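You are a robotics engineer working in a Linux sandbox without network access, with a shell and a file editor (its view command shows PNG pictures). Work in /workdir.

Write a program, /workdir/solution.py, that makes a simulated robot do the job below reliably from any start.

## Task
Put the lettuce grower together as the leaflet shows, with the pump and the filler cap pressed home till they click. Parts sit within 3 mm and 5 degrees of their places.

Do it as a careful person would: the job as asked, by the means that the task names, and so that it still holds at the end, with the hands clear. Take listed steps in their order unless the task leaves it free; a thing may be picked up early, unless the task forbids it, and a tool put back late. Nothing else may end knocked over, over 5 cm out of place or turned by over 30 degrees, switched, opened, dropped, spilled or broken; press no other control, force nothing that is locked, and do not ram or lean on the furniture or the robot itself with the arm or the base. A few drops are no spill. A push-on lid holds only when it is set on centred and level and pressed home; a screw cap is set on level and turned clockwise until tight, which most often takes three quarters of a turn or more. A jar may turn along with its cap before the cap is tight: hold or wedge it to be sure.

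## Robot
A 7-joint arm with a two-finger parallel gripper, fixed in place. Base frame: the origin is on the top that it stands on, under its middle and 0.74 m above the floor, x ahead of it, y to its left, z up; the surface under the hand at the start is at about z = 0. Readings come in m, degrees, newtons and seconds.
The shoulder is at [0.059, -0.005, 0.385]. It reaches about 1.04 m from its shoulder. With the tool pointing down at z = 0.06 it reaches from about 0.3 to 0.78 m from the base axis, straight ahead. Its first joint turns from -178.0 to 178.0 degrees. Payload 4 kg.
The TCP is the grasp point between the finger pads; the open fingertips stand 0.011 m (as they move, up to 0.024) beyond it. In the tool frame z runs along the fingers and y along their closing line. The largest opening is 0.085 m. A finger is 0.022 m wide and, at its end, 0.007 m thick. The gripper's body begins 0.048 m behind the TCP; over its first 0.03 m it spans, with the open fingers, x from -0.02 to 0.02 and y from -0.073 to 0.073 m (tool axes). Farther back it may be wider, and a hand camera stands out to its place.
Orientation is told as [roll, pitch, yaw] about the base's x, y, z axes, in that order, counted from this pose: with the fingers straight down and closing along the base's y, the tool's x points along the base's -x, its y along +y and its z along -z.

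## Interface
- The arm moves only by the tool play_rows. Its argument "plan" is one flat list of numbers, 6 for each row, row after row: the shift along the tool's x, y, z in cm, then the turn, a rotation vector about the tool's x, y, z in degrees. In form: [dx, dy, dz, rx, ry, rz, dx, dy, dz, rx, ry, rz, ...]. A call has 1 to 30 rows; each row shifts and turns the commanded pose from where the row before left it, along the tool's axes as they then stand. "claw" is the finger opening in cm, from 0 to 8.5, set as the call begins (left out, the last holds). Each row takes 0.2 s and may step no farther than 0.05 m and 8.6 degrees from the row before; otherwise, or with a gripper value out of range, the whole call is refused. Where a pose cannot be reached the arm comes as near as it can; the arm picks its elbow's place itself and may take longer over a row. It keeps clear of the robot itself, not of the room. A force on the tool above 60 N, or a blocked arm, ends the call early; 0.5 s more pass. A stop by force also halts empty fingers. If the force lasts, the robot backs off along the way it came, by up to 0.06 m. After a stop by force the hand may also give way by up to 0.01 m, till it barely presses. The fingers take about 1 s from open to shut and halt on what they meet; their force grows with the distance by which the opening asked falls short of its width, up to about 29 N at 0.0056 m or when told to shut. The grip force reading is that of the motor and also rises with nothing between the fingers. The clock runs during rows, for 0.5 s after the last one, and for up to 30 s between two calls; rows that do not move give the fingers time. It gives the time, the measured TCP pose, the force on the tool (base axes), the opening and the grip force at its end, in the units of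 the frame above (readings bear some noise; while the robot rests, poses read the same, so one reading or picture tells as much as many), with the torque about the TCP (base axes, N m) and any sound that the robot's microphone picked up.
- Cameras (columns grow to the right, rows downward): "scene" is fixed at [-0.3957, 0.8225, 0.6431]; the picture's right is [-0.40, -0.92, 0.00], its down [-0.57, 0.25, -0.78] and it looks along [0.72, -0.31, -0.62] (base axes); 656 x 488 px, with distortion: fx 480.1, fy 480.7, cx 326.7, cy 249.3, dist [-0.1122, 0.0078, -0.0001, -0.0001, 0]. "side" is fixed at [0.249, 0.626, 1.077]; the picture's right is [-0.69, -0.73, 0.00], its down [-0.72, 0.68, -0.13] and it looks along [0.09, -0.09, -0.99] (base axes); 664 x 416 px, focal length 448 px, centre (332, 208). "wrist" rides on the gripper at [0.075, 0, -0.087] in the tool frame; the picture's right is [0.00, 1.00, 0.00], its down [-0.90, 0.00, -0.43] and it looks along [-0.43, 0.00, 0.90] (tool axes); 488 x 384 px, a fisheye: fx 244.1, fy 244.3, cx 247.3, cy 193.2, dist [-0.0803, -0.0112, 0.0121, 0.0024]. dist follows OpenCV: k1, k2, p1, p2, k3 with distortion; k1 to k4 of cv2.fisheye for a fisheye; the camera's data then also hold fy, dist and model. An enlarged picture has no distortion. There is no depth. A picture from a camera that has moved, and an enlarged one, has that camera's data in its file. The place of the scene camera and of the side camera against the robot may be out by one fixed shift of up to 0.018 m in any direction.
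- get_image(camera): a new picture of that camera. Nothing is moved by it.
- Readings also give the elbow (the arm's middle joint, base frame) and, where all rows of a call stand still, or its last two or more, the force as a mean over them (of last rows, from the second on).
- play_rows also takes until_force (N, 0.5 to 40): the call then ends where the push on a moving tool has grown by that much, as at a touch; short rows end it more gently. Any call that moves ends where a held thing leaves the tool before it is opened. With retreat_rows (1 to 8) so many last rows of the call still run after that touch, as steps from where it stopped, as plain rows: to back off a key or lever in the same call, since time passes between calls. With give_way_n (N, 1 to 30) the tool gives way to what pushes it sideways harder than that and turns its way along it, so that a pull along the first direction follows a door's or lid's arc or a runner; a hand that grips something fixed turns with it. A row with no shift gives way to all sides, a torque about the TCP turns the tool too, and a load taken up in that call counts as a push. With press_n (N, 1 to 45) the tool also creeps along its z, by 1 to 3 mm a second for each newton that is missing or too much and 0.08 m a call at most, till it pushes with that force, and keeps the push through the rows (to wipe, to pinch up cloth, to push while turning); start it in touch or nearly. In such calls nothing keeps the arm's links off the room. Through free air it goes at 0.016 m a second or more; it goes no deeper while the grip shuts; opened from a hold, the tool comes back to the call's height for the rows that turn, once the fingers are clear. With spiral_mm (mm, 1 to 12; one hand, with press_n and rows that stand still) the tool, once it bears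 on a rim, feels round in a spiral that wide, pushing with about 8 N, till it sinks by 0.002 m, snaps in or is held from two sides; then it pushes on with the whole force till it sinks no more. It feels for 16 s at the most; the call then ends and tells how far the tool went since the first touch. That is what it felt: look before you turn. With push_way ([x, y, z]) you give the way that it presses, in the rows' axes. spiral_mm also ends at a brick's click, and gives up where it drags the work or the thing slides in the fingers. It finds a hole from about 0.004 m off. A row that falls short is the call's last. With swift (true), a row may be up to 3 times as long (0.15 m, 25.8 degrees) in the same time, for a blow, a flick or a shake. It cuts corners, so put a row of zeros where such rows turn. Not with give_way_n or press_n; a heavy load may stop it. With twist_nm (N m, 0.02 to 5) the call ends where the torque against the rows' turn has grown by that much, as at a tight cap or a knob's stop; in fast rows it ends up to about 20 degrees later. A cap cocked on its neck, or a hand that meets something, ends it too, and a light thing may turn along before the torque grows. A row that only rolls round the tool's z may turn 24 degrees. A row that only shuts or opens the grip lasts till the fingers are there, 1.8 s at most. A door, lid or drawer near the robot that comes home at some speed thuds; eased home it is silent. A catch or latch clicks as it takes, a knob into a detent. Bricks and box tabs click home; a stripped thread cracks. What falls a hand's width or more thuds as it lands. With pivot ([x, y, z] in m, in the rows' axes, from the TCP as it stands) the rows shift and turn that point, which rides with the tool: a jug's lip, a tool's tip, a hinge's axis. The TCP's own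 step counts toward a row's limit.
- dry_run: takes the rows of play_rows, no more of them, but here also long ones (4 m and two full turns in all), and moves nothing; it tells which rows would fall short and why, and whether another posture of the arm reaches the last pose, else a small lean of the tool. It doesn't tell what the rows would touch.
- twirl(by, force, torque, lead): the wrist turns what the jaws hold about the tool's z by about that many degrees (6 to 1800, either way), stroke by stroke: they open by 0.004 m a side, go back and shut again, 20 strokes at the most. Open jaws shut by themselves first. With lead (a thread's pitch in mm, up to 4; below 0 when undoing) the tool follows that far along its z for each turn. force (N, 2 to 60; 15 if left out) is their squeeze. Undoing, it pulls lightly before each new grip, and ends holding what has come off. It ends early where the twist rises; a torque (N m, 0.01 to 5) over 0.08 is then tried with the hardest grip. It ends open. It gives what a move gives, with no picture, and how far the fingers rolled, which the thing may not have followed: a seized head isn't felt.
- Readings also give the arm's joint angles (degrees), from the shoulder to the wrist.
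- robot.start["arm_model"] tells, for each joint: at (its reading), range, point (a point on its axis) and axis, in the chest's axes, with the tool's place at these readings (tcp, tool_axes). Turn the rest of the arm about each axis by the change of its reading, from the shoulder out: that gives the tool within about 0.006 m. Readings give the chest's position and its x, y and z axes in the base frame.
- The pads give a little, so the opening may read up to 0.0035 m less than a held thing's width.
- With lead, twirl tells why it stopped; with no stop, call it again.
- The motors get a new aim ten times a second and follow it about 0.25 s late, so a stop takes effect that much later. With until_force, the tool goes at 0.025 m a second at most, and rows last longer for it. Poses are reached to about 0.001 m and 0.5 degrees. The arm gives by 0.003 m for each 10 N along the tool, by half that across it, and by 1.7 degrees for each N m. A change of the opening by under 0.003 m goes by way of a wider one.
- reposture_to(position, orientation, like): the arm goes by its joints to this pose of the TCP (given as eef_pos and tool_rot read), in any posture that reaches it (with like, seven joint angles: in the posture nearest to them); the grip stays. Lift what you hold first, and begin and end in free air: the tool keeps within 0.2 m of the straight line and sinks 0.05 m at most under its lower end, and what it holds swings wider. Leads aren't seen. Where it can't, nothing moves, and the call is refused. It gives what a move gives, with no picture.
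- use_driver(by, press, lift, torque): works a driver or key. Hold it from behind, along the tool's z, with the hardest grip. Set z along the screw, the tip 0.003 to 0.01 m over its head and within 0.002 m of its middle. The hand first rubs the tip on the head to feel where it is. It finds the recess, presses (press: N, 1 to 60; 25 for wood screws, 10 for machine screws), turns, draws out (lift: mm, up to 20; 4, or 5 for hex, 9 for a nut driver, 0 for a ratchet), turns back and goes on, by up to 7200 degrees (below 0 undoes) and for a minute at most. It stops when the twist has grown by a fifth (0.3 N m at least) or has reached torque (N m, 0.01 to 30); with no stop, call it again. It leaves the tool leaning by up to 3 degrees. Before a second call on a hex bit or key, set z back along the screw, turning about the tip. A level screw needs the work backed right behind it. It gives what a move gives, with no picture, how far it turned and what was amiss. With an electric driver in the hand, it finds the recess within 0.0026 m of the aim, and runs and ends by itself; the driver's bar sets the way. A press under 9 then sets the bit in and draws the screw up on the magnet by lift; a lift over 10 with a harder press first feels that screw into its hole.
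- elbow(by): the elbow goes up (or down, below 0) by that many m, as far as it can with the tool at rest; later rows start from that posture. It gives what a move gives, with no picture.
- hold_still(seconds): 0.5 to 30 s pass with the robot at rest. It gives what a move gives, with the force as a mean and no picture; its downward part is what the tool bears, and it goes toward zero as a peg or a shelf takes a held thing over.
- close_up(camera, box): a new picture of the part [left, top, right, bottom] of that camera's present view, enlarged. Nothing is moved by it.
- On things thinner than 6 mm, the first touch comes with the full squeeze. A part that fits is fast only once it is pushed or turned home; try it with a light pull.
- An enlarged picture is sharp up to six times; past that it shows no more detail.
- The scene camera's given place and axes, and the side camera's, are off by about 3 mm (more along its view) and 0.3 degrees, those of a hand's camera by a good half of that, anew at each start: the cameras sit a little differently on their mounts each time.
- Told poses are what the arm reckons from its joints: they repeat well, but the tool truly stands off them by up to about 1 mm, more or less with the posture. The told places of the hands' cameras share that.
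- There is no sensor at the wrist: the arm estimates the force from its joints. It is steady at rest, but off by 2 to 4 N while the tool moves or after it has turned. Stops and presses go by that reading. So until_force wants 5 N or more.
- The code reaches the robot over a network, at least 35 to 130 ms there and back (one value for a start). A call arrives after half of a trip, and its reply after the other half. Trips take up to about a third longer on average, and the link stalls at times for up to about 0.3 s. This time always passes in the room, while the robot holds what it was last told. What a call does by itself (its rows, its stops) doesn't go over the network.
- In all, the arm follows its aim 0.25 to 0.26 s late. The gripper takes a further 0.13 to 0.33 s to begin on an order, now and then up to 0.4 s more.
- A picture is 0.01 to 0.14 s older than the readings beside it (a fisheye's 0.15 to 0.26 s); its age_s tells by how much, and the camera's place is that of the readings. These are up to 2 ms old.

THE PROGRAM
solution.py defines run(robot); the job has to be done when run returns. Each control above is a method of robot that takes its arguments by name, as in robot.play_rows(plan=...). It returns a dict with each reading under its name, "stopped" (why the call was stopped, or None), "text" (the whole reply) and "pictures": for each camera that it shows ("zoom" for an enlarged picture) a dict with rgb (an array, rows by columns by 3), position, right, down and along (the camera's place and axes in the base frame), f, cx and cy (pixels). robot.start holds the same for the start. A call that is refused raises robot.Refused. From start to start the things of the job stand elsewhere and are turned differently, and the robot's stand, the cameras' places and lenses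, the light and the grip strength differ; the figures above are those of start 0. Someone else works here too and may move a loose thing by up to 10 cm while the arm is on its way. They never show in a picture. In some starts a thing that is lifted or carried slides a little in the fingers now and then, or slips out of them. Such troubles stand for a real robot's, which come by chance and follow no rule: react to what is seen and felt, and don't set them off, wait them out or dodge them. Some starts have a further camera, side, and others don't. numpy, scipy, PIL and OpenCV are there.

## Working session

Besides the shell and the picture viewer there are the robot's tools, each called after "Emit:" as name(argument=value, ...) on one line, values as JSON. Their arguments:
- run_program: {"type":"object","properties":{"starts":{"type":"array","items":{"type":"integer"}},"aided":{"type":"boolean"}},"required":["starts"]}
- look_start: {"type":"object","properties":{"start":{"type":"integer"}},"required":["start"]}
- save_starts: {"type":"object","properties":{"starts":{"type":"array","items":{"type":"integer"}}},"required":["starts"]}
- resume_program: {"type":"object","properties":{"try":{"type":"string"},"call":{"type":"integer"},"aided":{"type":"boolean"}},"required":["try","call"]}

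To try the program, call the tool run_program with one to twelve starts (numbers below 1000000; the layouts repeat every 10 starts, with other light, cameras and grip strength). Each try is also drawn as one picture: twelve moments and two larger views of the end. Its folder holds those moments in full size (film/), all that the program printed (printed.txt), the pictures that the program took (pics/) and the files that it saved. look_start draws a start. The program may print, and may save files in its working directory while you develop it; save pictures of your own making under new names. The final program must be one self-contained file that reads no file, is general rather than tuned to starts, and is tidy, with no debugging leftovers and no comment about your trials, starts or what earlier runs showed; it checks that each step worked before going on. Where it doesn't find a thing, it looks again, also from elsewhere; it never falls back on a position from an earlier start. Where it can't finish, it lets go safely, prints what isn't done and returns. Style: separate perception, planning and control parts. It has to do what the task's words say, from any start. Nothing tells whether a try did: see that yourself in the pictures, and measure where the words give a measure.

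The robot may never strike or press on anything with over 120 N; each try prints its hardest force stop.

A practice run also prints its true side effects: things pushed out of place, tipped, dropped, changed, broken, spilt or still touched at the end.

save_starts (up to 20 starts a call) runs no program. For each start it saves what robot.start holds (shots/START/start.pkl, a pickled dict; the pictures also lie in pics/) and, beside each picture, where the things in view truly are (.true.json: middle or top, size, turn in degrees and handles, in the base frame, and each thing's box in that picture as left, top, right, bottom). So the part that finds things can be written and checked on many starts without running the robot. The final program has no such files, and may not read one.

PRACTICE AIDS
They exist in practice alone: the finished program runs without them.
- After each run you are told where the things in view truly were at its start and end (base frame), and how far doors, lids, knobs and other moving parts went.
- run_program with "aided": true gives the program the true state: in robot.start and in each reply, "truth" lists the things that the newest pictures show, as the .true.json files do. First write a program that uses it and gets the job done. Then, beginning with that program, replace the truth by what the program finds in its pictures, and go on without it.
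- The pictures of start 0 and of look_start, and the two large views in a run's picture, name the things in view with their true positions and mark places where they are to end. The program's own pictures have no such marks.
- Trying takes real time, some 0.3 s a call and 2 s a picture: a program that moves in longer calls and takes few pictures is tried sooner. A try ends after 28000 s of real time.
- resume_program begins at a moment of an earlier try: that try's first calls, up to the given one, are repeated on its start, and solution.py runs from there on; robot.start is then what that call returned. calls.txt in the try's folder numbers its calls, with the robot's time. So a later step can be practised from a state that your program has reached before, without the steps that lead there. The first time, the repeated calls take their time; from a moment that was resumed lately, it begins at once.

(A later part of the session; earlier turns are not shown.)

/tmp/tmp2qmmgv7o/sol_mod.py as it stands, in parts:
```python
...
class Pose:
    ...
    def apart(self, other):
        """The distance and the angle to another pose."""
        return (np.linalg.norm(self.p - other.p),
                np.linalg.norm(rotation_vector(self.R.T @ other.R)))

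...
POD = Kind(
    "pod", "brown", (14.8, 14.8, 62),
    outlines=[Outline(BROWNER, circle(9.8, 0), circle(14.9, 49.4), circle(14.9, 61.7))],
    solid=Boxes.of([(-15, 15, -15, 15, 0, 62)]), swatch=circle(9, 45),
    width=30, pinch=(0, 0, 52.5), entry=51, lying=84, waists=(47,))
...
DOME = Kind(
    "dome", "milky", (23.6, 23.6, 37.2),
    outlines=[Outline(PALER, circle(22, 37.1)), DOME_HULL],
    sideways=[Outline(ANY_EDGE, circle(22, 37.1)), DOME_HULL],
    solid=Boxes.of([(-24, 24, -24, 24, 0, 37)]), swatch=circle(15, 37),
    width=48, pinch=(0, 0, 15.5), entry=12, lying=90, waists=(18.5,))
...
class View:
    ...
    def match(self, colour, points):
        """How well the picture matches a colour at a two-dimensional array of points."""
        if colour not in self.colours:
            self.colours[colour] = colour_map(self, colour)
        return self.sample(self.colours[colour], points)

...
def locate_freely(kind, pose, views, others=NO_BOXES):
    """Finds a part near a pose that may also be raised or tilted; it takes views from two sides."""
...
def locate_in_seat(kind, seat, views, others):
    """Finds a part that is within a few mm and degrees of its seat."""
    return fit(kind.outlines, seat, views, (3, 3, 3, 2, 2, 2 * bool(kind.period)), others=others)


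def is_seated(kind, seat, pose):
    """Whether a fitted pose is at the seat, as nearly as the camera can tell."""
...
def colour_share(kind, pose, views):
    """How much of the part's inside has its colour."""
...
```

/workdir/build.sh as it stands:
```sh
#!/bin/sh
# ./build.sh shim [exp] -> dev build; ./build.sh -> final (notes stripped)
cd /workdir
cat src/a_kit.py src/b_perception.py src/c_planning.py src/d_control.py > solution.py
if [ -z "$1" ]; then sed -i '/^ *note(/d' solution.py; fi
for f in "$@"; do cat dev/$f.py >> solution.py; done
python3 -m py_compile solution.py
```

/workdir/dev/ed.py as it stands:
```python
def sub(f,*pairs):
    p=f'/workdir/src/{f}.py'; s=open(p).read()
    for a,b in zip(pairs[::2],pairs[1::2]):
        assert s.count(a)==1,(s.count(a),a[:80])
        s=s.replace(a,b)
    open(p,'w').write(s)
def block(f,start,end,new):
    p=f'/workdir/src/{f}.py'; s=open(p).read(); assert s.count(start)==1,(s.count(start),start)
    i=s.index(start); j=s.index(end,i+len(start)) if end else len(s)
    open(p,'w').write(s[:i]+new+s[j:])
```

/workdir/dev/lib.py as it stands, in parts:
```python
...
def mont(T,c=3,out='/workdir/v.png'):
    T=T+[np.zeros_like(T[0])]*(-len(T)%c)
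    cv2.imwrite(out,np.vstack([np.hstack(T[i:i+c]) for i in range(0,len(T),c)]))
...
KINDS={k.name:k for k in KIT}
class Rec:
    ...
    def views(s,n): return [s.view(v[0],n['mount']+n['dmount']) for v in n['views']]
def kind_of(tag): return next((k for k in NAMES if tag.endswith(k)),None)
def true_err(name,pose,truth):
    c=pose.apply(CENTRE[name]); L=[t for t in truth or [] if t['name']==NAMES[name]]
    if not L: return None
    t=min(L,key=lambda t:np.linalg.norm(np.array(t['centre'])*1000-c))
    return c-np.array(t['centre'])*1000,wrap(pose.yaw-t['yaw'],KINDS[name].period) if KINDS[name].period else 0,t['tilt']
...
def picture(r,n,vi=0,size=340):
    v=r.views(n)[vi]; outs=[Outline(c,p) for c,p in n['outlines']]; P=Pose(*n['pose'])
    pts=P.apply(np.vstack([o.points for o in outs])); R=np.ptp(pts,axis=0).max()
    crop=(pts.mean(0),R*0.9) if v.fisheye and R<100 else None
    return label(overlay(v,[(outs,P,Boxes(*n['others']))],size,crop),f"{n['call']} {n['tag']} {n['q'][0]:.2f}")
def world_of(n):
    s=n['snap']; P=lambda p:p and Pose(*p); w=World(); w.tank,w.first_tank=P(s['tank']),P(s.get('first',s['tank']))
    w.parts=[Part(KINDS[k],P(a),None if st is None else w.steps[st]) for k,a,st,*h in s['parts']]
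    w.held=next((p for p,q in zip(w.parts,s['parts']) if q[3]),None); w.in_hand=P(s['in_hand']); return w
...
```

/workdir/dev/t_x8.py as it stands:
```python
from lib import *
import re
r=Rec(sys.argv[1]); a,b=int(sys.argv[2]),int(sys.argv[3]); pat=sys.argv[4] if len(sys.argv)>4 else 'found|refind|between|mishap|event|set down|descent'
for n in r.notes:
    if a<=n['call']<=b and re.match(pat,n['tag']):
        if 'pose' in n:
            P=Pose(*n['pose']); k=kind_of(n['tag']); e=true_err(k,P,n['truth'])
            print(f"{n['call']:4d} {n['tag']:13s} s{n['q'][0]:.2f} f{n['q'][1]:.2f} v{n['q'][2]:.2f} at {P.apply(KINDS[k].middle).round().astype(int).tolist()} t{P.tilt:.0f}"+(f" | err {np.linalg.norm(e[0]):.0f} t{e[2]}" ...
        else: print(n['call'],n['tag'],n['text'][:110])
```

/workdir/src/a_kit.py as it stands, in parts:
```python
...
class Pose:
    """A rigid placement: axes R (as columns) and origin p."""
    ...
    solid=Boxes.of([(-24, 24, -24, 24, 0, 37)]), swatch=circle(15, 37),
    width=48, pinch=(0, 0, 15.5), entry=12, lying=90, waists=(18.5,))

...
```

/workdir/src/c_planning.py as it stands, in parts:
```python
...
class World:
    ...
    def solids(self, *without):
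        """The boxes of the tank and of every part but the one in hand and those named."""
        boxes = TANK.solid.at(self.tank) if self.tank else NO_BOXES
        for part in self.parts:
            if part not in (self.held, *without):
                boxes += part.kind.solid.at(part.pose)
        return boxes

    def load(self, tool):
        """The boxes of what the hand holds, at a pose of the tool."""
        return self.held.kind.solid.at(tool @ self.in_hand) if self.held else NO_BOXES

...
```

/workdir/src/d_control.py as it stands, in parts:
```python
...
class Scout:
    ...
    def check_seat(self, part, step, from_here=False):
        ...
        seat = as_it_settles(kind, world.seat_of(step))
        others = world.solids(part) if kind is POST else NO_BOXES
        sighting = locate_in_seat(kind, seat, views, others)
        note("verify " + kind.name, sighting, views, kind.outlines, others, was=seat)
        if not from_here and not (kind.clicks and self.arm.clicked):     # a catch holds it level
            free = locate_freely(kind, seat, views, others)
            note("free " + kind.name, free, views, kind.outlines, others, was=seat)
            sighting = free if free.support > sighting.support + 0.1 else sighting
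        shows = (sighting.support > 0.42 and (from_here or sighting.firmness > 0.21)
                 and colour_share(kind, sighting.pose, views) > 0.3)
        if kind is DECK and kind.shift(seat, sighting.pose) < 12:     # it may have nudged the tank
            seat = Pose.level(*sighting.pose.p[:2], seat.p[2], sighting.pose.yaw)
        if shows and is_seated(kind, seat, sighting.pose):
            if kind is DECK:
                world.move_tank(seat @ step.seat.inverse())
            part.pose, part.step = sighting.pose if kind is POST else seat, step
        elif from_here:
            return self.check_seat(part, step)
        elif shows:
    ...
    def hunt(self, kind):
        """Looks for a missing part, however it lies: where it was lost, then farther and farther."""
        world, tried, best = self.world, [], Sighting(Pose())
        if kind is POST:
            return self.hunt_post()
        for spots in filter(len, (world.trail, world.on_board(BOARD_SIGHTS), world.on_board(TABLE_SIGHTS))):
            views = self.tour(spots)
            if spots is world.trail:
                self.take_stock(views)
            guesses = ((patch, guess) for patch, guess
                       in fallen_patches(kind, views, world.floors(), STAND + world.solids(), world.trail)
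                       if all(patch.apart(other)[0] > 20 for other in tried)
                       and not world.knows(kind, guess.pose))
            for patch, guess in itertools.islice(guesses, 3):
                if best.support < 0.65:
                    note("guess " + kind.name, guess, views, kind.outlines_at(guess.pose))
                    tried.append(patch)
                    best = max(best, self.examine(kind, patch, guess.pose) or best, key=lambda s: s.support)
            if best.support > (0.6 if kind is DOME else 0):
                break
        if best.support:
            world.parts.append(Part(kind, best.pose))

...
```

```bash
cd /workdir/dev; python3 t_x8.py 071_start10 530 630 'found|guess|refind|between|mishap|event|set down|descent|moved' | cut -c1-130; echo; python3 t_x8.py 071_start17 195 300 'found|guess|refind|between|mishap|event|set down|descent|moved|stock' | cut -c1-130; python3 - <<'E'
from lib import *
T=[]
r=Rec('071_start10')
N=[n for n in r.notes if n['call']>536 and n['call']<=582 and 'pose' in n and re.match('found hood|refind hood',n['tag'])] if (re:=__import__('re')) else 0
for n in N[:3]:
    for vi in range(len(n['views'])): T.append(picture(r,n,vi,440))
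r=Rec('071_start17')
N=[n for n in r.notes if n['call']>200 and n['call']<=253 and 'pose' in n and n['tag'].startswith('found pod')]
for n in N[:1]:
    for vi in range(len(n['views'])): T.append(picture(r,n,vi,440))
print(len(T)); mont(T[:9],3)
E
```

```text
 531 between hood  s0.94 f0.87 v1.00 at [-93, 454, 24] t0 | err 1 t0
534 event play_rows heard=thud, thud stopped=None w=0.0403 at=[0.3204, 0.3709, 0.3141]
536 mishap the hood has left the fingers
 550 guess hood    s0.47 f0.42 v1.00 at [175, 573, 24] t0 | err 3 t180
 554 found hood    s0.51 f0.44 v1.00 at [173, 568, 24] t0 | err 3 t180
 554 guess hood    s0.35 f0.10 v0.65 at [330, 366, 106] t0 | err 275 t180
 558 found hood    s0.09 f0.04 v0.68 at [320, 385, 106] t0 | err 260 t180
 558 guess hood    s0.32 f0.04 v0.66 at [390, 366, 106] t0 | err 315 t180
 562 found hood    s0.11 f0.04 v0.84 at [376, 362, 106] t0 | err 308 t180
 580 refind hood   s0.38 f0.21 v0.71 at [172, 574, 25] t0 | err 4 t180
580 mishap the hood is not where it was
 586 guess hood    s0.55 f0.55 v1.00 at [171, 572, 24] t0 | err 3 t180
 590 found hood    s0.50 f0.42 v0.99 at [173, 568, 24] t0 | err 3 t180
 590 guess hood    s0.19 f0.12 v1.00 at [193, 643, 12] t0 | err 25 t180
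 594 found hood    s0.15 f0.09 v0.96 at [224, 635, 12] t0 | err 48 t180
 594 guess hood    s0.27 f0.21 v1.00 at [154, 647, 12] t0 | err 61 t180
 598 found hood    s0.14 f0.06 v1.00 at [160, 649, 12] t0 | err 57 t180
 602 refind hood   s0.37 f0.22 v0.72 at [172, 574, 24] t0 | err 4 t180
602 mishap the hood is not where it was
 608 guess hood    s0.54 f0.54 v1.00 at [171, 572, 24] t0 | err 2 t180
 612 found hood    s0.44 f0.42 v0.99 at [171, 573, 24] t0 | err 3 t180
 612 guess hood    s0.18 f0.09 v1.00 at [194, 645, 12] t0 | err 27 t180
 616 found hood    s0.11 f0.06 v0.99 at [204, 662, 12] t0 | err 46 t180
 616 guess hood    s0.18 f0.14 v1.00 at [145, 613, 24] t0 | err 9 t180
 620 found hood    s0.14 f0.06 v0.96 at [145, 611, 24] t0 | err 10 t180
 624 refind hood   s0.33 f0.21 v0.70 at [175, 575, 24] t0 | err 5 t180
624 mishap the hood is not where it was
 630 guess hood    s0.53 f0.53 v1.00 at [172, 572, 24] t0 | err 2 t180

 195 between pod   s0.95 f0.87 v1.00 at [567, 293, 43] t0 | err 0 t0
200 mishap the pod has left the fingers
 215 stock dome    s0.58 f0.56 v1.00 at [450, 404, 31] t0 | err 2 t0
 215 guess pod     s0.65 f0.37 v0.59 at [134, 157, 25] t84 | err 231 t0
 219 found pod     s0.49 f0.12 v0.55 at [132, 157, 25] t84 | err 232 t0
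 219 guess pod     s0.64 f0.34 v0.40 at [100, 114, 13] t84 | err 284 t0
 224 found pod     s0.63 f0.33 v0.28 at [116, 132, 13] t84 | err 261 t0
 224 guess pod     s0.62 f0.16 v0.53 at [218, 157, 25] t84 | err 165 t0
 228 found pod     s0.42 f0.19 v1.00 at [210, 159, 25] t84 | err 169 t0
 238 guess pod     s0.72 f0.34 v0.38 at [157, 155, 25] t84 | err 213 t0
 242 found pod     s0.40 f0.25 v0.69 at [135, 159, 25] t84 | err 230 t0
 242 guess pod     s0.70 f0.34 v0.33 at [14, 207, 25] t84 | err 328 t0
 249 found pod     s0.52 f0.19 v0.44 at [12, 207, 25] t84 | err 330 t0
 249 guess pod     s0.47 f0.21 v0.73 at [300, 178, 107] t84 | err 88 t0
 253 found pod     s0.28 f0.08 v1.00 at [293, 184, 107] t84 | err 86 t0
253 mishap no grip on the pod is free and within reach
 261 guess pod     s0.78 f0.19 v0.48 at [234, 235, 25] t84 | err 120 t0
 265 found pod     s0.38 f0.29 v0.51 at [223, 235, 25] t84 | err 128 t0
 265 guess pod     s0.80 f0.37 v0.50 at [233, 280, 25] t84 | err 120 t0
 269 found pod     s0.32 f0.28 v0.56 at [227, 295, 25] t84 | err 128 t0
 269 guess pod     s0.77 f0.20 v0.50 at [346, 158, 25] t84 | err 119 t0
 273 found pod     s0.53 f0.36 v1.00 at [335, 122, 25] t84 | err 150 t0
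273 mishap no grip on the pod is free and within reach
 279 guess pod     s0.89 f0.71 v0.47 at [101, 180, 25] t84 | err 252 t0
 286 found pod     s0.60 f0.01 v0.07 at [91, 186, 25] t84 | err 260 t0
 286 guess pod     s1.00 f1.00 v0.28 at [99, 105, 13] t84 | err 289 t0
 290 found pod     s0.38 f0.14 v0.13 at [99, 117, 13] t84 | err 283 t0
 290 guess pod     s0.55 f0.17 v0.60 at [389, 160, 25] t84 | err 130 t0
 294 found pod     s0.61 f0.34 v0.73 at [353, 160, 25] t84 | err 119 t0
294 mishap no grip on the pod is free and within reach
 300 guess pod     s0.82 f0.49 v0.47 at [101, 182, 25] t84 | err 251 t0
8
```

View /workdir/v.png

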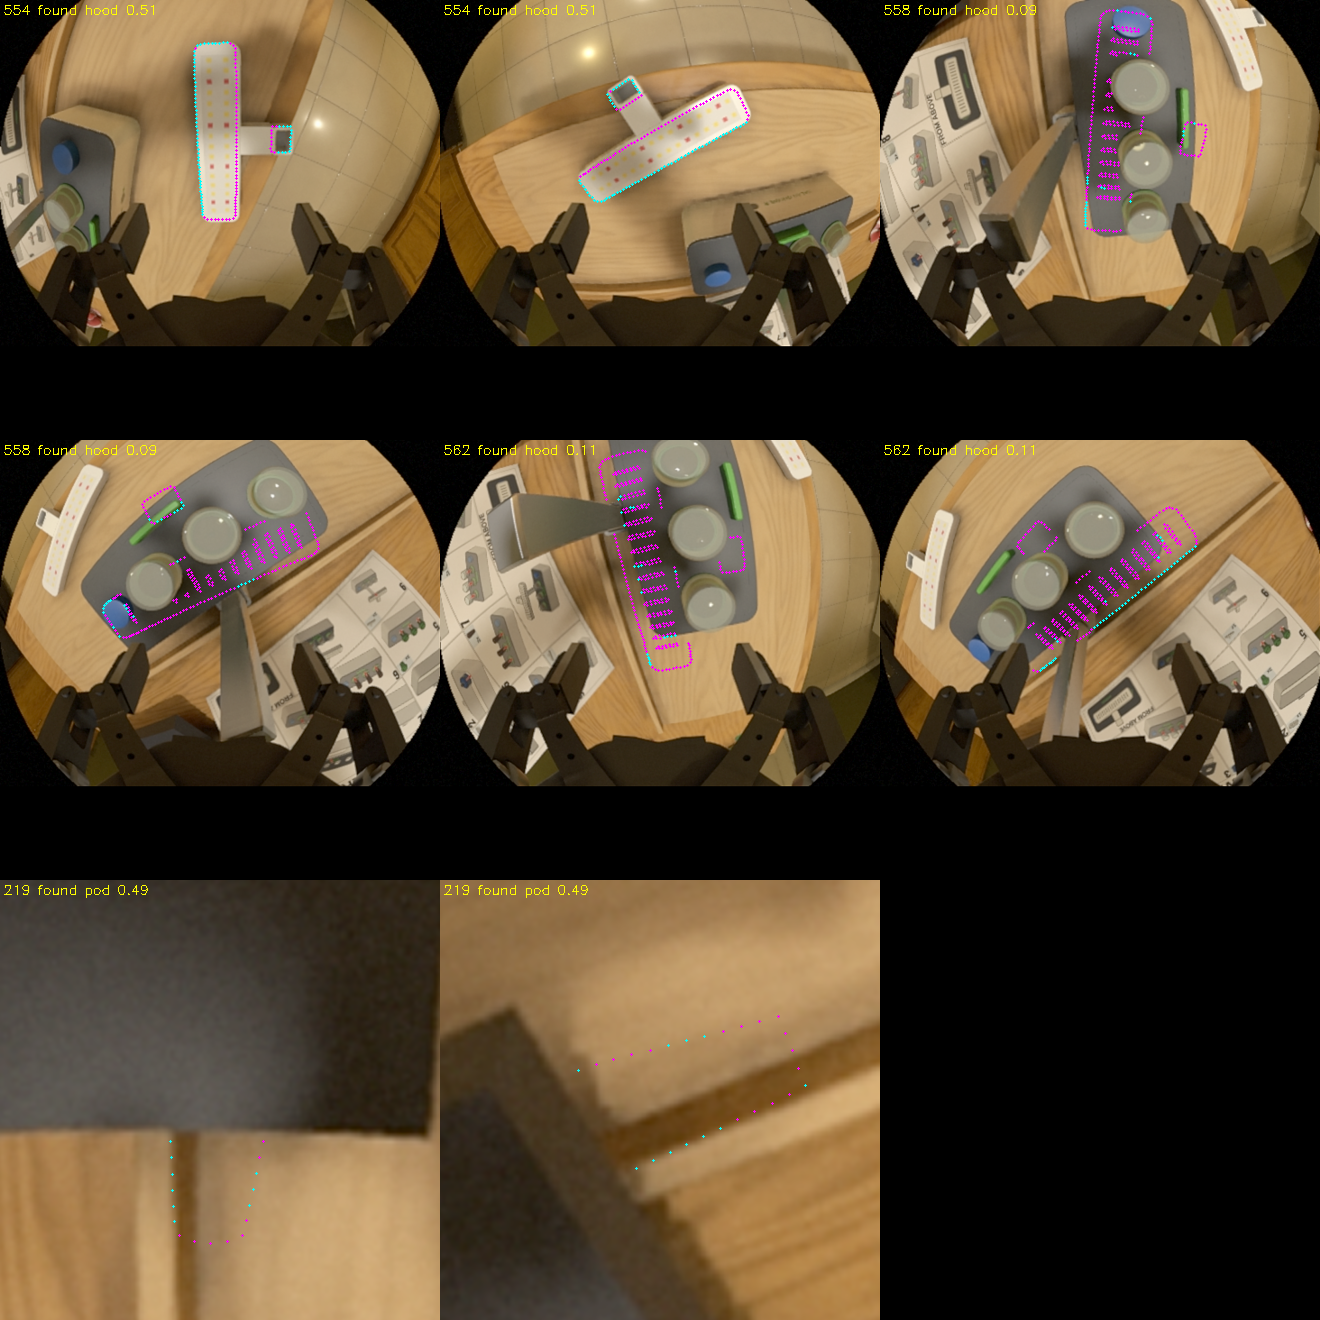

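```bash
cd /workdir/dev; python3 calls.py 071_start17 195 214 2>&1 | cut -c1-170 | grep -v get_image; python3 show.py 071_start17 '^(19[5-9]|20[0-9]|21[0-4]) ' | cut -c1-200; grep -n "HOLES" ../src/*.py; grep -n "^HOOD" -B22 -A14 ../src/a_kit.py; sed -n 225,300p ../src/a_kit.py
```

```text
195 play 1 {'claw': 0.0} [567.4 292.8  87.7] [0.1, 0.3, 0.0] F [-1.0, 0.9, 1.3] w29.6   
196 play 14  [331.2 256.7 202.3] [0.1, 0.2, 0.0] F [1.5, -0.5, -0.1] w29.6   
197 play 2 {'claw': 3.56} [330.8 256.8 202.3] [0.1, 0.3, 0.0] F [0.5, 0.1, -0.3] w35.2   
198 play 1 {'claw': 0} [330.8 256.7 202.3] [0.1, 0.3, 0.0] F [0.6, -0.3, -0.1] w0.0   
202 play 1  [330.8 256.8 202.3] [0.1, 0.3, 0.0] F [0.7, -0.1, -0.2] w0.0   
203 play 1 {'claw': 0.5} [330.8 256.7 202.3] [0.1, 0.3, 0.0] F [0.9, -0.2, 0.2] w6.1   
204 play 3  [331.  257.1 242.2] [0.1, 0.3, 0.0] F [0.6, 0.3, 1.1] w6.1   
205 play 7  [335.6 262.6 350.2] [-0.1, 0.3, 0.0] F [0.5, -0.1, 0.0] w6.1   
206 play 1 {'claw': 8.5} [335.6 262.6 350.1] [-0.1, 0.3, 0.0] F [0.5, -0.1, -0.1] w85.1   
207 play 7  [344.6 253.7 204.9] [-0.2, 0.1, -16.3] F [0.9, -1.0, -1.0] w85.1   
209 play 17  [320.8 247.9 204.6] [0.3, -0.1, -136.1] F [3.6, 0.8, -1.1] w85.1   
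211 play 13  [309.7 251.  350. ] [0.1, -0.2, -109.3] F [3.6, 1.0, -1.0] w85.1   
213 play 7  [384.7 372.8 349.7] [-0.1, -0.3, -104.5] F [3.9, 0.0, -2.8] w85.1   
 195 between pod       s0.95 f0.87 v1.00 err [0.2 0.2 0. ] y0.0 tilt 0.0/0
 200 dropped: pod row 14/16
 200 mishap: the pod has left the fingers
 211 base deck         s0.94 f0.92 v0.64 err [ 1.6 -0.4  0. ] y0.2 tilt 0.0/0
 211 verify pod        s0.52 f0.15 v1.00 err [ 1.   0.3 -0.3] y0.0 tilt 0.8/0 d [ 1.7  1.1 -0.3]
 211 free pod          s0.54 f0.29 v1.00 err [ 2.5 -1.3  0.2] y0.0 tilt 4.8/0 d [ 5.2 -2.1  0.3]
calls 399 time 839.8
../src/a_kit.py:299:HOLES = (42.0, -28.0, -98.0)
../src/a_kit.py:318:    + [Outline(ANY_EDGE, circle(19, 12, x=x)) for x in HOLES],
../src/c_planning.py:133:        steps += [(kind, (x, 0, z)) for x in HOLES]
../src/c_planning.py:237:            floors.insert(0, Area(self.tank @ Pose(p=(np.mean(HOLES), 0, 123)), 95, 24))
302-
303-TANK = Kind(
304-    "tank", "white", (140, 62, 78), period=360,
305-    outlines=[Outline(PALER, oblong(140, 62, 18, 78)),
306-              Outline(DARKER, oblong(137, 59, 15, 78)),
307-              SOCKET,
308-              Outline(BLUER, circle(24.5, 17, x=98), circle(24.5, 4, x=98))],
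309-    solid=Boxes.of([(-140, 140, 58, 62, 0, 76), (-140, 140, -62, -58, 0, 76),
310-                    (136, 140, -62, 62, 0, 76), (-140, -136, -62, 62, 0, 76),
311-                    (-17, 17, 62, 88, 0, 70)]),
312-    swatch=oblong(90, 35, 10, 40))
313-DECK = Kind(
314-    "deck", "grey", (140, 62, 12), period=360,
315-    outlines=[Outline(DULLER, oblong(140, 62, 18, 11.7), oblong(140, 62, 18, 8)),
316-              Outline(GREENER, oblong(27.5, 2.5, 1, 30.5, 7.3, -43),
317-                      oblong(29, 3.8, 2, 29, 7.3, -43), oblong(29, 3.8, 2, 12, 7.3, -43))]
318-    + [Outline(ANY_EDGE, circle(19, 12, x=x)) for x in HOLES],
319-    solid=Boxes.of([(-140, 140, -62, 62, 0, 10), (-22, 36, -47, -39, 10, 30),
320-                    (92, 118, -13, 13, 10, 24)]),
321-    swatch=oblong(125, 28, 10, 12),
322-    width=8, pinch=(7, -43, 13.5), grip_yaws=(180, 0), leans=(0, 10, -10), entry=8,
323-    holds=(((7, -43, 22), 90, 58),))
324:HOOD = Kind(
325-    "hood", "white", (112, 22, 25), period=360,
326-    outlines=[Outline(PALER, oblong(112, 22.2, 9, 25)),
327-              Outline(ANY_EDGE, oblong(16, 12, 3, 24.5, y=SOCKET_Y))]
328-    + [Outline(DARKER, oblong(1.4, 11.6, 1.3, 25.2, x=12.5 * (i + 0.5))) for i in range(-8, 8)],
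329-    solid=Boxes.of([(-115, 115, -25, 25, 0, 24), (-17, 17, 25, 88, 0, 24)]),
330-    swatch=np.vstack([oblong(105, 17, 4, 25), oblong(10, 24, 8, 24, y=56)]),
331-    width=34, pinch=(0, 38, 3), grip_yaws=(90, -90), leans=(0, 10, -10), entry=21,
332-    holds=(((-45, 0, 9), 0, 50), ((45, 0, 9), 0, 50)))
333-POST = Kind(
334-    "post", "metal", (12, 8, 220), period=180,
335-    outlines=[Outline(ANY_EDGE, oblong(11.9, 7.9, 1.8, 0), oblong(11.9, 7.9, 1.8, 218.3),
336-                      oblong(10.4, 6.4, 0.5, 220.4))],
337-    solid=Boxes.of([(-12, 12, -8, 8, 0, 220)]), swatch=circle(4, 220),
338-    width=16, pinch=(0, 0, 168), grip_yaws=(0, 180), leans=(25, 28, 32, 39, 45), entry=51,
    def __init__(self, cue, *curves):
        self.cue = cue
        self.points = np.vstack(curves)
        self.breadth = np.ptp(self.points, axis=0)[:2].min()
        self.merges_with = []


def joined(*outlines):
    """Outlines of the pieces of one body, which show no edge where they overlap."""
    for outline in outlines:
        outline.merges_with = [other for other in outlines if other is not outline]
    return list(outlines)


@dataclass(eq=False)
class Kind:
    """A kind of part, described in its own frame: origin at its foot, z up."""
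    name: str
    colour: str
    size: tuple                 # half length, half width and height of its main body
    outlines: list
    solid: Boxes
    swatch: np.ndarray          # points on it that have its colour
    period: float = 0.0         # the turn after which it looks the same; 0 if it is round
    width: float = 0.0          # its width between the fingers
    pinch: tuple = (0, 0, 0)    # where the fingertips end
    grip_yaws: tuple = ()       # yaws of the hand against the part, if it is not round
    leans: tuple = (0, 10, -10, 18, -18, 25, -25)
    holds: tuple = ()           # pinch, yaw and width of grips that can move it but not fit it
    entry: float = 0.0          # how far its foot goes past the mouth of its place
    clicks: bool = False
    lying: float = 0.0          # its tilt when it lies on its side; 0 if it cannot
    fallen: list = None         # its outlines when it does not stand upright
    sideways: list = None       # and when it lies on its side, if these differ again
    waists: tuple = ()          # heights at which it is then gripped
    mouth: Outline = None       # what alone tells that it is upside down

    def __post_init__(self):
        self.fallen = self.fallen or self.outlines
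        self.sideways = self.sideways or self.fallen
        self.points = (self.solid.corners() if self.period
                       else np.vstack([0 * UP, *(outline.points for outline in self.fallen)]))
        self.middle = self.size[2] / 2 * UP

    def stands(self, pose):
        return pose.tilt < (25 if self.lying else 60)

    def lies(self, pose):
        return bool(self.lying) and 60 < pose.tilt < 120

    def outlines_at(self, pose):
        return self.outlines if self.stands(pose) else self.sideways if self.lies(pose) else self.fallen

    def has_heading(self, pose):
        """Whether a turn about the vertical changes how the part looks."""
        return bool(self.period) or 25 < pose.tilt < 155

    def shift(self, a, b):
        """How far apart two poses of it are, in mm or, for a turn, in degrees that matter as much."""
        distance = np.linalg.norm(a.apply(self.middle) - b.apply(self.middle))
        return max(distance, a.apart(b)[1] * (1 if self.period else 0.3))

    def flipped(self, pose):
        return pose @ Pose(rotation([180, 0, 0]), 2 * self.middle)

    def lowest(self, pose):
        return pose.apply(self.points)[:, 2].min()

    def resting(self, axes, spot):
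        """The pose with these axes that has its middle over a spot and touches the level there."""
        pose = Pose(axes, spot - axes @ self.middle)
        return pose.moved((spot[2] - self.lowest(pose)) * UP)


HOLES = (42.0, -28.0, -98.0)
SOCKET_Y = 75.0
```

```bash
cd /workdir/dev; cat > t_seat.py <<'E'
from lib import *
import glob
rows=[]
for d in sorted(glob.glob('/workdir/runs/*/rec.pkl')):
    run=d.split('/')[-2]
    if int(run[:3])<27: continue
    try: r=Rec(run)
    except Exception as e: continue
    for n in r.notes:
        if n['tag'].startswith('verify') and 'pose' in n and n['truth'] and len(n['views'])==2:
            k=kind_of(n['tag'])
            if k=='post': continue
            seat=Pose(*n['was']); e=true_err(k,seat,n['truth']); P=Pose(*n['pose'])
            V=r.views(n); c=colour_share(KINDS[k],P,V)
            ok=e is not None and np.linalg.norm(e[0])<5
            f=[m for m in r.notes if m['call']==n['call'] and m['tag'].startswith('free')]
            rows.append((k,ok,n['q'][0],n['q'][1],c,run,n['call'],f[0]['q'] if f else (0,0)))
pickle.dump(rows,open('/tmp/seat.pkl','wb'))
for k in sorted({r[0] for r in rows}):
    for ok in (True,False):
        L=sorted([r for r in rows if r[0]==k and r[1]==ok],key=lambda r:r[2])
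        print(k,ok,len(L),' '.join(f'{r[2]:.2f}/f{r[3]:.2f}/c{r[4]:.1f}' for r in (L[:14] if ok else L[-14:])))
E
python3 t_seat.py; grep -n "^BASKET" -A16 ../src/a_kit.py
```

```text
basket True 0 
basket False 4 0.14/f0.03/c0.1 0.17/f0.08/c0.0 0.18/f0.09/c0.0 0.21/f0.02/c0.0
deck True 1 0.75/f0.48/c1.0
deck False 0 
dome True 49 0.86/f0.59/c1.0 0.86/f0.73/c1.0 0.88/f0.77/c1.0 0.89/f0.76/c1.0 0.90/f0.80/c1.0 0.90/f0.76/c1.0 0.90/f0.79/c1.0 0.91/f0.77/c1.0 0.91/f0.72/c1.0 0.91/f0.80/c1.0 0.91/f0.85/c1.0 0.91/f0.81/c1.0 0.91/f0.79/c1.0 0.91/f0.84/c1.0
dome False 4 0.21/f0.04/c0.0 0.27/f0.05/c0.0 0.29/f0.07/c0.0 0.36/f0.14/c0.0
filler cap True 6 0.58/f0.35/c1.0 0.60/f0.43/c1.0 0.60/f0.39/c1.0 0.63/f0.44/c1.0 0.64/f0.44/c1.0 0.65/f0.42/c1.0
filler cap False 1 0.12/f0.07/c0.1
hood True 1 0.78/f0.43/c1.0
hood False 3 0.15/f0.02/c0.3 0.15/f0.03/c0.3 0.16/f0.05/c0.3
pod True 1 0.52/f0.15/c1.0
pod False 3 0.47/f0.07/c0.0 0.54/f0.12/c0.0 0.57/f0.13/c0.0
pump True 4 0.53/f0.16/c1.0 0.60/f0.18/c1.0 0.61/f0.18/c1.0 0.62/f0.19/c1.0
pump False 6 0.33/f0.15/c0.1 0.34/f0.19/c0.0 0.37/f0.18/c0.0 0.40/f0.23/c0.1 0.40/f0.20/c0.1 0.57/f0.12/c1.0
357:BASKET = Kind(
358-    "basket", "green", (24, 24, 55),
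359-    outlines=[Outline(DARKER, circle(16.9, 55.4)),
360-              Outline(GREENER, circle(24, 40.3), circle(24, 43.5), circle(19.4, 55.4))],
361-    solid=Boxes.of([(-17, 17, -17, 17, 0, 39), (-24, 24, -24, 24, 39, 42),
362-                    (-20, 20, -20, 20, 42, 54)]),
363-    swatch=circle(18, 52),
364-    width=40, pinch=(0, 0, 44.5), entry=38,
365-    lying=75, waists=(39,),
366-    fallen=joined(Outline(GREENER, circle(12, 0), circle(17.5, 40)),
367-                  Outline(GREENER, circle(24, 40.3), circle(24, 42.5)),
368-                  Outline(GREENER, circle(20, 43), circle(19.8, 55))))
369-POD = Kind(
370-    "pod", "brown", (14.8, 14.8, 62),
371-    outlines=[Outline(BROWNER, circle(9.8, 0), circle(14.9, 49.4), circle(14.9, 61.7))],
372-    solid=Boxes.of([(-15, 15, -15, 15, 0, 62)]), swatch=circle(9, 45),
373-    width=30, pinch=(0, 0, 52.5), entry=51, lying=84, waists=(47,))
```

```bash
cd /workdir/dev; cat > t_seat2.py <<'E'
from lib import *
rows=pickle.load(open('/tmp/seat.pkl','rb')); T=[]
for k,ok,s,f,c,run,call,fr in rows:
    if k not in('pod','pump'): continue
    r=Rec(run); n=[n for n in r.notes if n['call']==call and n['tag'].startswith('verify')][0]
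    w=world_of(n); V=r.views(n); seat=Pose(*n['was']); K=KINDS[k]
    part=min(w.parts,key=lambda p:p.pose.apart(seat)[0]+(p.kind is not K)*99)
    o=w.solids(part); e=true_err(k,seat,n['truth'])
    a=locate_in_seat(K,seat,V,o); b=locate_freely(K,seat,V,o)
    print(k,ok,run,call,f'old {s:.2f}/{f:.2f} free {fr[0]:.2f}/{fr[1]:.2f} | hid {a.support:.2f}/{a.firmness:.2f}/v{a.seen:.2f} seated {is_seated(K,seat,a.pose)} free {b.support:.2f}/{b.firmness:.2f} {is_seated(K,seat,b.pose)} c{colour_share(K,a.pose,V):.1f}',e and (e[0].round().tolist(),e[2]))
E
python3 t_seat2.py
```

```text
pump False 027_start32 40 old 0.37/0.18 free 0.50/0.08 | hid 0.37/0.18/v1.00 seated False free 0.53/0.17 False c0.0 ([7.0, -139.0, 8.0], 0)
pump False 028_start32 41 old 0.34/0.19 free 0.31/0.08 | hid 0.34/0.19/v1.00 seated False free 0.35/0.08 False c0.0 ([7.0, -140.0, 8.0], 0)
pod False 028_start32 318 old 0.54/0.12 free 0.55/0.12 | hid 0.77/0.63/v0.52 seated False free 0.77/0.46 False c0.0 ([73.0, 0.0, 0.0], 0)
pump False 029_start32 41 old 0.33/0.15 free 0.35/0.06 | hid 0.33/0.15/v1.00 seated False free 0.37/0.06 False c0.1 ([7.0, -140.0, 8.0], 0)
pod False 029_start32 349 old 0.47/0.07 free 0.56/0.13 | hid 0.69/0.51/v0.55 seated False free 0.69/0.38 False c0.0 ([71.0, -2.0, 0.0], 0)
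pump False 030_start34 37 old 0.57/0.12 free 0.63/0.20 | hid 0.57/0.12/v1.00 seated False free 0.67/0.27 False c1.0 ([1.0, 1.0, -5.0], 19)
pump True 031_start42 43 old 0.61/0.18 free 0.64/0.29 | hid 0.61/0.18/v1.00 seated True free 0.67/0.30 False c1.0 ([-0.0, -0.0, 0.0], 0)
pump True 064_start22 46 old 0.53/0.16 free 0.69/0.37 | hid 0.53/0.16/v1.00 seated True free 0.69/0.37 False c1.0 ([0.0, -1.0, 0.0], 0)
pump True 071_start10 45 old 0.60/0.18 free 0.71/0.37 | hid 0.60/0.18/v1.00 seated True free 0.71/0.37 False c1.0 ([1.0, 1.0, -1.0], 0)
pod False 071_start10 232 old 0.57/0.13 free 0.71/0.35 | hid 0.67/0.47/v0.56 seated False free 0.00/0.00 False c0.0 ([-89.0, -27.0, -36.0], 0)
pump False 071_start13 44 old 0.40/0.20 free 0.52/0.11 | hid 0.40/0.20/v1.00 seated False free 0.51/0.11 False c0.1 ([-11.0, -101.0, 8.0], 0)
pump False 071_start17 43 old 0.40/0.23 free 0.34/0.12 | hid 0.40/0.23/v1.00 seated False free 0.42/0.07 False c0.1 ([-0.0, -93.0, 8.0], 0)
pod True 071_start17 211 old 0.52/0.15 free 0.54/0.29 | hid 0.55/0.38/v0.59 seated True free 0.55/0.32 True c1.0 ([-0.0, -1.0, 0.0], 0)
pump True 071_start29 46 old 0.62/0.19 free 0.60/0.31 | hid 0.62/0.19/v1.00 seated True free 0.60/0.32 False c1.0 ([-0.0, 1.0, -1.0], 0)
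```

```bash
cd /workdir/dev; cat > t_hood.py <<'E'
from lib import *
import glob
for d in sorted(glob.glob('/workdir/runs/*/rec.pkl')):
    run=d.split('/')[-2]
    if int(run[:3])<27: continue
    try: r=Rec(run)
    except Exception as e: continue
    L=[]
    for n in r.notes:
        if n['tag'] in('found hood','found deck') and 'pose' in n and n['truth']:
            P=Pose(*n['pose']); k=kind_of(n['tag']); e=true_err(k,P,n['truth'])
            if e and np.linalg.norm(e[0])<15: L.append(f"{k} {n['call']}:{n['q'][0]:.2f}/t{P.tilt:.0f}/true{e[2]}")
    if L: print(run,' '.join(L[:4]))
E
python3 t_hood.py; grep -il "hood has left" ../runs/*/printed.txt
```

```text
039_start49 hood 31:0.53/t0/true0 hood 63:0.43/t0/true0 hood 81:0.58/t0/true0 hood 99:0.55/t0/true0
040_start49 hood 33:0.52/t0/true0
043_start49 hood 12:0.53/t0/true0 hood 43:0.55/t0/true0
044_start50 deck 72:0.93/t0/true0
044_start51 deck 75:0.93/t0/true0
044_start52 deck 178:0.69/t45/true46
044_start53 deck 74:0.94/t0/true0
045_start52 deck 13:0.85/t46/true46 deck 108:0.86/t46/true46 deck 202:0.85/t46/true46 deck 296:0.87/t46/true46
046_start52 deck 13:0.85/t46/true46 deck 37:0.92/t2/true2
050_start65 hood 38:0.48/t0/true0
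051_start79 deck 96:0.91/t0/true0
064_start20 deck 76:0.92/t0/true0
064_start21 deck 77:0.95/t0/true0
064_start22 deck 141:0.94/t7/true6
064_start23 deck 75:0.95/t0/true0
064_start24 deck 73:0.96/t0/true0
064_start25 deck 78:0.93/t9/true9
064_start26 deck 78:0.95/t0/true0
064_start29 deck 83:0.89/t0/true0
071_start10 hood 554:0.51/t0/true180 hood 590:0.50/t0/true180 hood 612:0.44/t0/true180 hood 620:0.14/t0/true180
071_start13 hood 431:0.60/t0/true0
071_start29 hood 496:0.53/t0/true0
../runs/039_start49/printed.txt
../runs/040_start49/printed.txt
../runs/053_start90/printed.txt
../runs/071_start10/printed.txt
../runs/071_start13/printed.txt
../runs/071_start29/printed.txt
```

```bash
cd /workdir/dev; python3 - <<'E'
from ed import *
sub('a_kit','''    mouth: Outline = None       # what alone tells that it is upside down
''','''    mouth: Outline = None       # what alone tells that it is upside down
    sure: float = 0.7           # the support of a sighting that ends a hunt for it
''','''    holds=(((-45, 0, 9), 0, 50), ((45, 0, 9), 0, 50)))''','''    holds=(((-45, 0, 9), 0, 50), ((45, 0, 9), 0, 50)), sure=0.42)''',
'''entry=12, lying=90, waists=(18.5,))''','''entry=12, lying=90, waists=(18.5,), sure=0.63)''')
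sub('d_control','''                if best.support < 0.65:
''','''                if best.support < kind.sure:
''','''            if best.support > (0.6 if kind is DOME else 0):
''','''            if best.support >= kind.sure:
''','''        shows = (sighting.support > 0.42 and (from_here or sighting.firmness > 0.21)
                 and colour_share(kind, sighting.pose, views) > 0.3)
''','''        firm = from_here or kind is POD or sighting.firmness > 0.21     # a basket hides most of its pod
        shows = firm and sighting.support > 0.42 and colour_share(kind, sighting.pose, views) > 0.3
''')
E
cd ..; ./build.sh shim x3
```

```text
(no output)
```

Emit:
run_program(starts=[17,18,19], aided=true)

```text
start 17: the program ran to its end; ended at 2116 s after 992 calls; force stops 2, the hardest at 66 N; side effects: none; picture: runs/072_start17/film.png
truly, at the start (base frame, m): grow deck middle [0.138, 0.298, 0.027], turned -90.0 degrees; net basket middle [0.572, 0.203, 0.04], turned -180.0 degrees; seed pod middle [0.567, 0.293, 0.043], turned -180.0 degrees; clear dome middle [0.452, 0.403, 0.031], turned -180.0 degrees; net basket middle [0.652, 0.203, 0.04], turned -180.0 degrees; seed pod middle [0.647, 0.293, 0.043], turned -180.0 degrees; clear dome middle [0.537, 0.403, 0.031], turned -180.0 degrees; net basket middle [0.732, 0.203, 0.04], turned -180.0 degrees; seed pod middle [0.727, 0.293, 0.043], turned -180.0 degrees; clear dome middle [0.622, 0.403, 0.031], turned -180.0 degrees; lamp post middle [0.737, 0.403, 0.122], turned -180.0 degrees; lamp hood middle [-0.012, 0.303, 0.024], turned -90.0 degrees; water pump middle [0.267, 0.398, 0.036], turned -180.0 degrees; filler cap middle [0.347, 0.398, 0.02], turned -180.0 degrees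; grower leaflet middle [0.455, -0.054, 0.133], turned 171.0 degrees; grower tank middle [0.372, 0.245, 0.051], turned -180.0 degrees
truly, at the end (base frame, m): grow deck middle [0.372, 0.258, 0.097], turned -180.0 degrees; net basket middle [0.33, 0.257, 0.082], turned 180.0 degrees; seed pod middle [0.331, 0.258, 0.089], turned 175.0 degrees; clear dome middle [0.331, 0.258, 0.116], turned -172.0 degrees; net basket middle [0.401, 0.258, 0.082], turned -180.0 degrees; seed pod middle [0.4, 0.258, 0.089], turned 180.0 degrees; clear dome middle [0.401, 0.258, 0.116], turned 180.0 degrees; net basket middle [0.471, 0.257, 0.082], turned 180.0 degrees; seed pod middle [0.47, 0.257, 0.089], turned -179.0 degrees; clear dome middle [0.472, 0.257, 0.116], turned -180.0 degrees; lamp post middle [0.372, 0.183, 0.142], turned -180.0 degrees; lamp hood middle [0.214, 0.361, 0.069], turned -144.0 degrees; water pump middle [0.274, 0.258, 0.044], turned -81.0 degrees; filler cap middle [0.267, 0.258, 0.102], turned -180.0 degrees; grower tank middle [0.372, 0.245, 0.051], turned -180.0 degrees; grower board middle [0.362, 0.303, 0.019], turned -180.0 degrees
32 Setback with the pump: the pump has left the fingers
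43 Setback with the pump: no grip on the pump is free and within reach
123 Setback with the pump: the pump has left the fingers
224 Setback with the filler cap: the filler cap has left the fingers
330 Setback with the pod: the pod has left the fingers
406 Setback with the pod: no grip on the pod is free and within reach
412 Setback with the pod: the arm finds no way to change its posture
437 Setback with the pod: no grip on the pod is free and within reach
611 Setback with the dome: the dome has left the fingers
721 Setback with the hood: the hood has left the fingers
784 Setback with the hood: the arm stopped short: stopped in row 18: the force on the tool passed its limit at 66 N (the readings are from after the stop); the commanded pose is now the measured one
847 Setback with the hood: no loose hood is to be seen
910 Setback with the hood: no loose hood is to be seen
919 Setback with the hood: the arm stopped short: stopped in row 8: the force on the tool passed its limit at 65 N (the readings are from after the stop); the commanded pose is now the measured one
951 Setback with the hood: no grip on the hood is free and within reach
985 Setback with the hood: the hood is not where it was
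Not fitted: hood

start 18: the program ran to its end; ended at 1077 s after 647 calls; force stops 0; side effects: none; picture: runs/072_start18/film.png
truly, at the start (base frame, m): grow deck middle [0.138, 0.298, 0.027], turned -90.0 degrees; net basket middle [0.572, 0.203, 0.04], turned -180.0 degrees; seed pod middle [0.567, 0.293, 0.043], turned -180.0 degrees; clear dome middle [0.452, 0.403, 0.031], turned -180.0 degrees; net basket middle [0.652, 0.203, 0.04], turned -180.0 degrees; seed pod middle [0.647, 0.293, 0.043], turned -180.0 degrees; clear dome middle [0.537, 0.403, 0.031], turned -180.0 degrees; net basket middle [0.732, 0.203, 0.04], turned -180.0 degrees; seed pod middle [0.727, 0.293, 0.043], turned -180.0 degrees; clear dome middle [0.622, 0.403, 0.031], turned -180.0 degrees; lamp post middle [0.737, 0.403, 0.122], turned -180.0 degrees; lamp hood middle [-0.012, 0.303, 0.024], turned -90.0 degrees; water pump middle [0.267, 0.398, 0.036], turned -180.0 degrees; filler cap middle [0.347, 0.398, 0.02], turned -180.0 degrees; grower tank middle [0.372, 0.245, 0.051], turned -180.0 degrees; grower board middle [0.362, 0.303, 0.019], turned -180.0 degrees
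truly, at the end (base frame, m): grow deck middle [0.37, 0.259, 0.097], turned -180.0 degrees; net basket middle [0.329, 0.258, 0.082], turned -180.0 degrees; seed pod middle [0.329, 0.259, 0.089], turned 180.0 degrees; clear dome middle [0.33, 0.258, 0.116], turned -180.0 degrees; net basket middle [0.398, 0.259, 0.082], turned -180.0 degrees; seed pod middle [0.398, 0.259, 0.089], turned 108.0 degrees; clear dome middle [0.399, 0.258, 0.116], turned 31.0 degrees; net basket middle [0.469, 0.259, 0.082], turned 180.0 degrees; seed pod middle [0.467, 0.259, 0.089], turned 180.0 degrees; clear dome middle [0.469, 0.259, 0.116], turned 173.0 degrees; lamp post middle [0.371, 0.185, 0.142], turned 180.0 degrees; lamp hood middle [0.371, 0.23, 0.242], turned -180.0 degrees; water pump middle [0.273, 0.259, 0.044], turned 172.0 degrees; filler cap middle [0.265, 0.259, 0.102], turned -176.0 degrees; grower tank middle [0.371, 0.246, 0.051], turned 180.0 degrees; grower board middle [0.362, 0.303, 0.019], turned -180.0 degrees
34 Setback with the pump: the pump has left the fingers
131 Setback with the pump: the pump does not go into its place
205 Setback with the filler cap: the filler cap has left the fingers
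314 Setback with the pod: the pod has left the fingers
449 Setback with the dome: the dome has left the fingers
502 Setback with the dome: the dome has left the fingers
595 Setback with the hood: the hood has left the fingers
The grower is put together.

start 19: the program ran to its end; ended at 1563 s after 821 calls; force stops 0; side effects: none; picture: runs/072_start19/film.png
truly, at the start (base frame, m): grow deck middle [0.088, 0.448, 0.027], turned -90.0 degrees; net basket middle [0.522, 0.353, 0.04], turned -180.0 degrees; seed pod middle [0.517, 0.443, 0.043], turned -180.0 degrees; clear dome middle [0.402, 0.553, 0.031], turned -180.0 degrees; net basket middle [0.602, 0.353, 0.04], turned -180.0 degrees; seed pod middle [0.597, 0.443, 0.043], turned -180.0 degrees; clear dome middle [0.487, 0.553, 0.031], turned -180.0 degrees; net basket middle [0.682, 0.353, 0.04], turned -180.0 degrees; seed pod middle [0.677, 0.443, 0.043], turned -180.0 degrees; clear dome middle [0.572, 0.553, 0.031], turned -180.0 degrees; lamp post middle [0.687, 0.553, 0.122], turned -180.0 degrees; lamp hood middle [-0.062, 0.453, 0.024], turned -90.0 degrees; water pump middle [0.217, 0.548, 0.036], turned -180.0 degrees; filler cap middle [0.297, 0.548, 0.02], turned -180.0 degrees; grower tank middle [0.322, 0.395, 0.051], turned -180.0 degrees; grower board middle [0.312, 0.453, 0.019], turned -180.0 degrees
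truly, at the end (base frame, m): grow deck middle [0.322, 0.408, 0.097], turned -180.0 degrees; net basket middle [0.28, 0.407, 0.082], turned -180.0 degrees; seed pod middle [0.279, 0.407, 0.089], turned -158.0 degrees; clear dome middle [0.28, 0.407, 0.116], turned 126.0 degrees; net basket middle [0.351, 0.407, 0.082], turned -177.0 degrees; seed pod middle [0.352, 0.407, 0.089], turned -177.0 degrees; clear dome middle [0.351, 0.407, 0.116], turned 40.0 degrees; net basket middle [0.421, 0.409, 0.082], turned -179.0 degrees; seed pod middle [0.42, 0.408, 0.089], turned -179.0 degrees; clear dome middle [0.421, 0.409, 0.116], turned -179.0 degrees; lamp post middle [0.322, 0.333, 0.142], turned -180.0 degrees; lamp hood middle [0.248, 0.572, 0.024], turned -169.0 degrees; water pump middle [0.224, 0.408, 0.044], turned -85.0 degrees; filler cap middle [0.217, 0.408, 0.102], turned -179.0 degrees; grower tank middle [0.322, 0.395, 0.051], turned -180.0 degrees; grower board middle [0.312, 0.453, 0.019], turned -180.0 degrees
49 Setback with the pump: the pump has left the fingers
100 Setback with the deck: the deck has left the fingers
154 Setback with the filler cap: the filler cap has left the fingers
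285 Setback with the pod: the pod has left the fingers
391 Setback with the dome: the dome has left the fingers
490 Setback with the dome: the dome has left the fingers
590 Setback with the dome: the dome has left the fingers
662 Setback with the hood: the hood has left the fingers
697 Setback with the hood: the hood is not where it was
761 Setback with the hood: no loose hood is to be seen
775 Setback with the hood: the hood is not where it was
789 Setback with the hood: the hood is not where it was
803 Setback with the hood: the hood is not where it was
817 Setback with the hood: the hood is not where it was
Not fitted: hood
```

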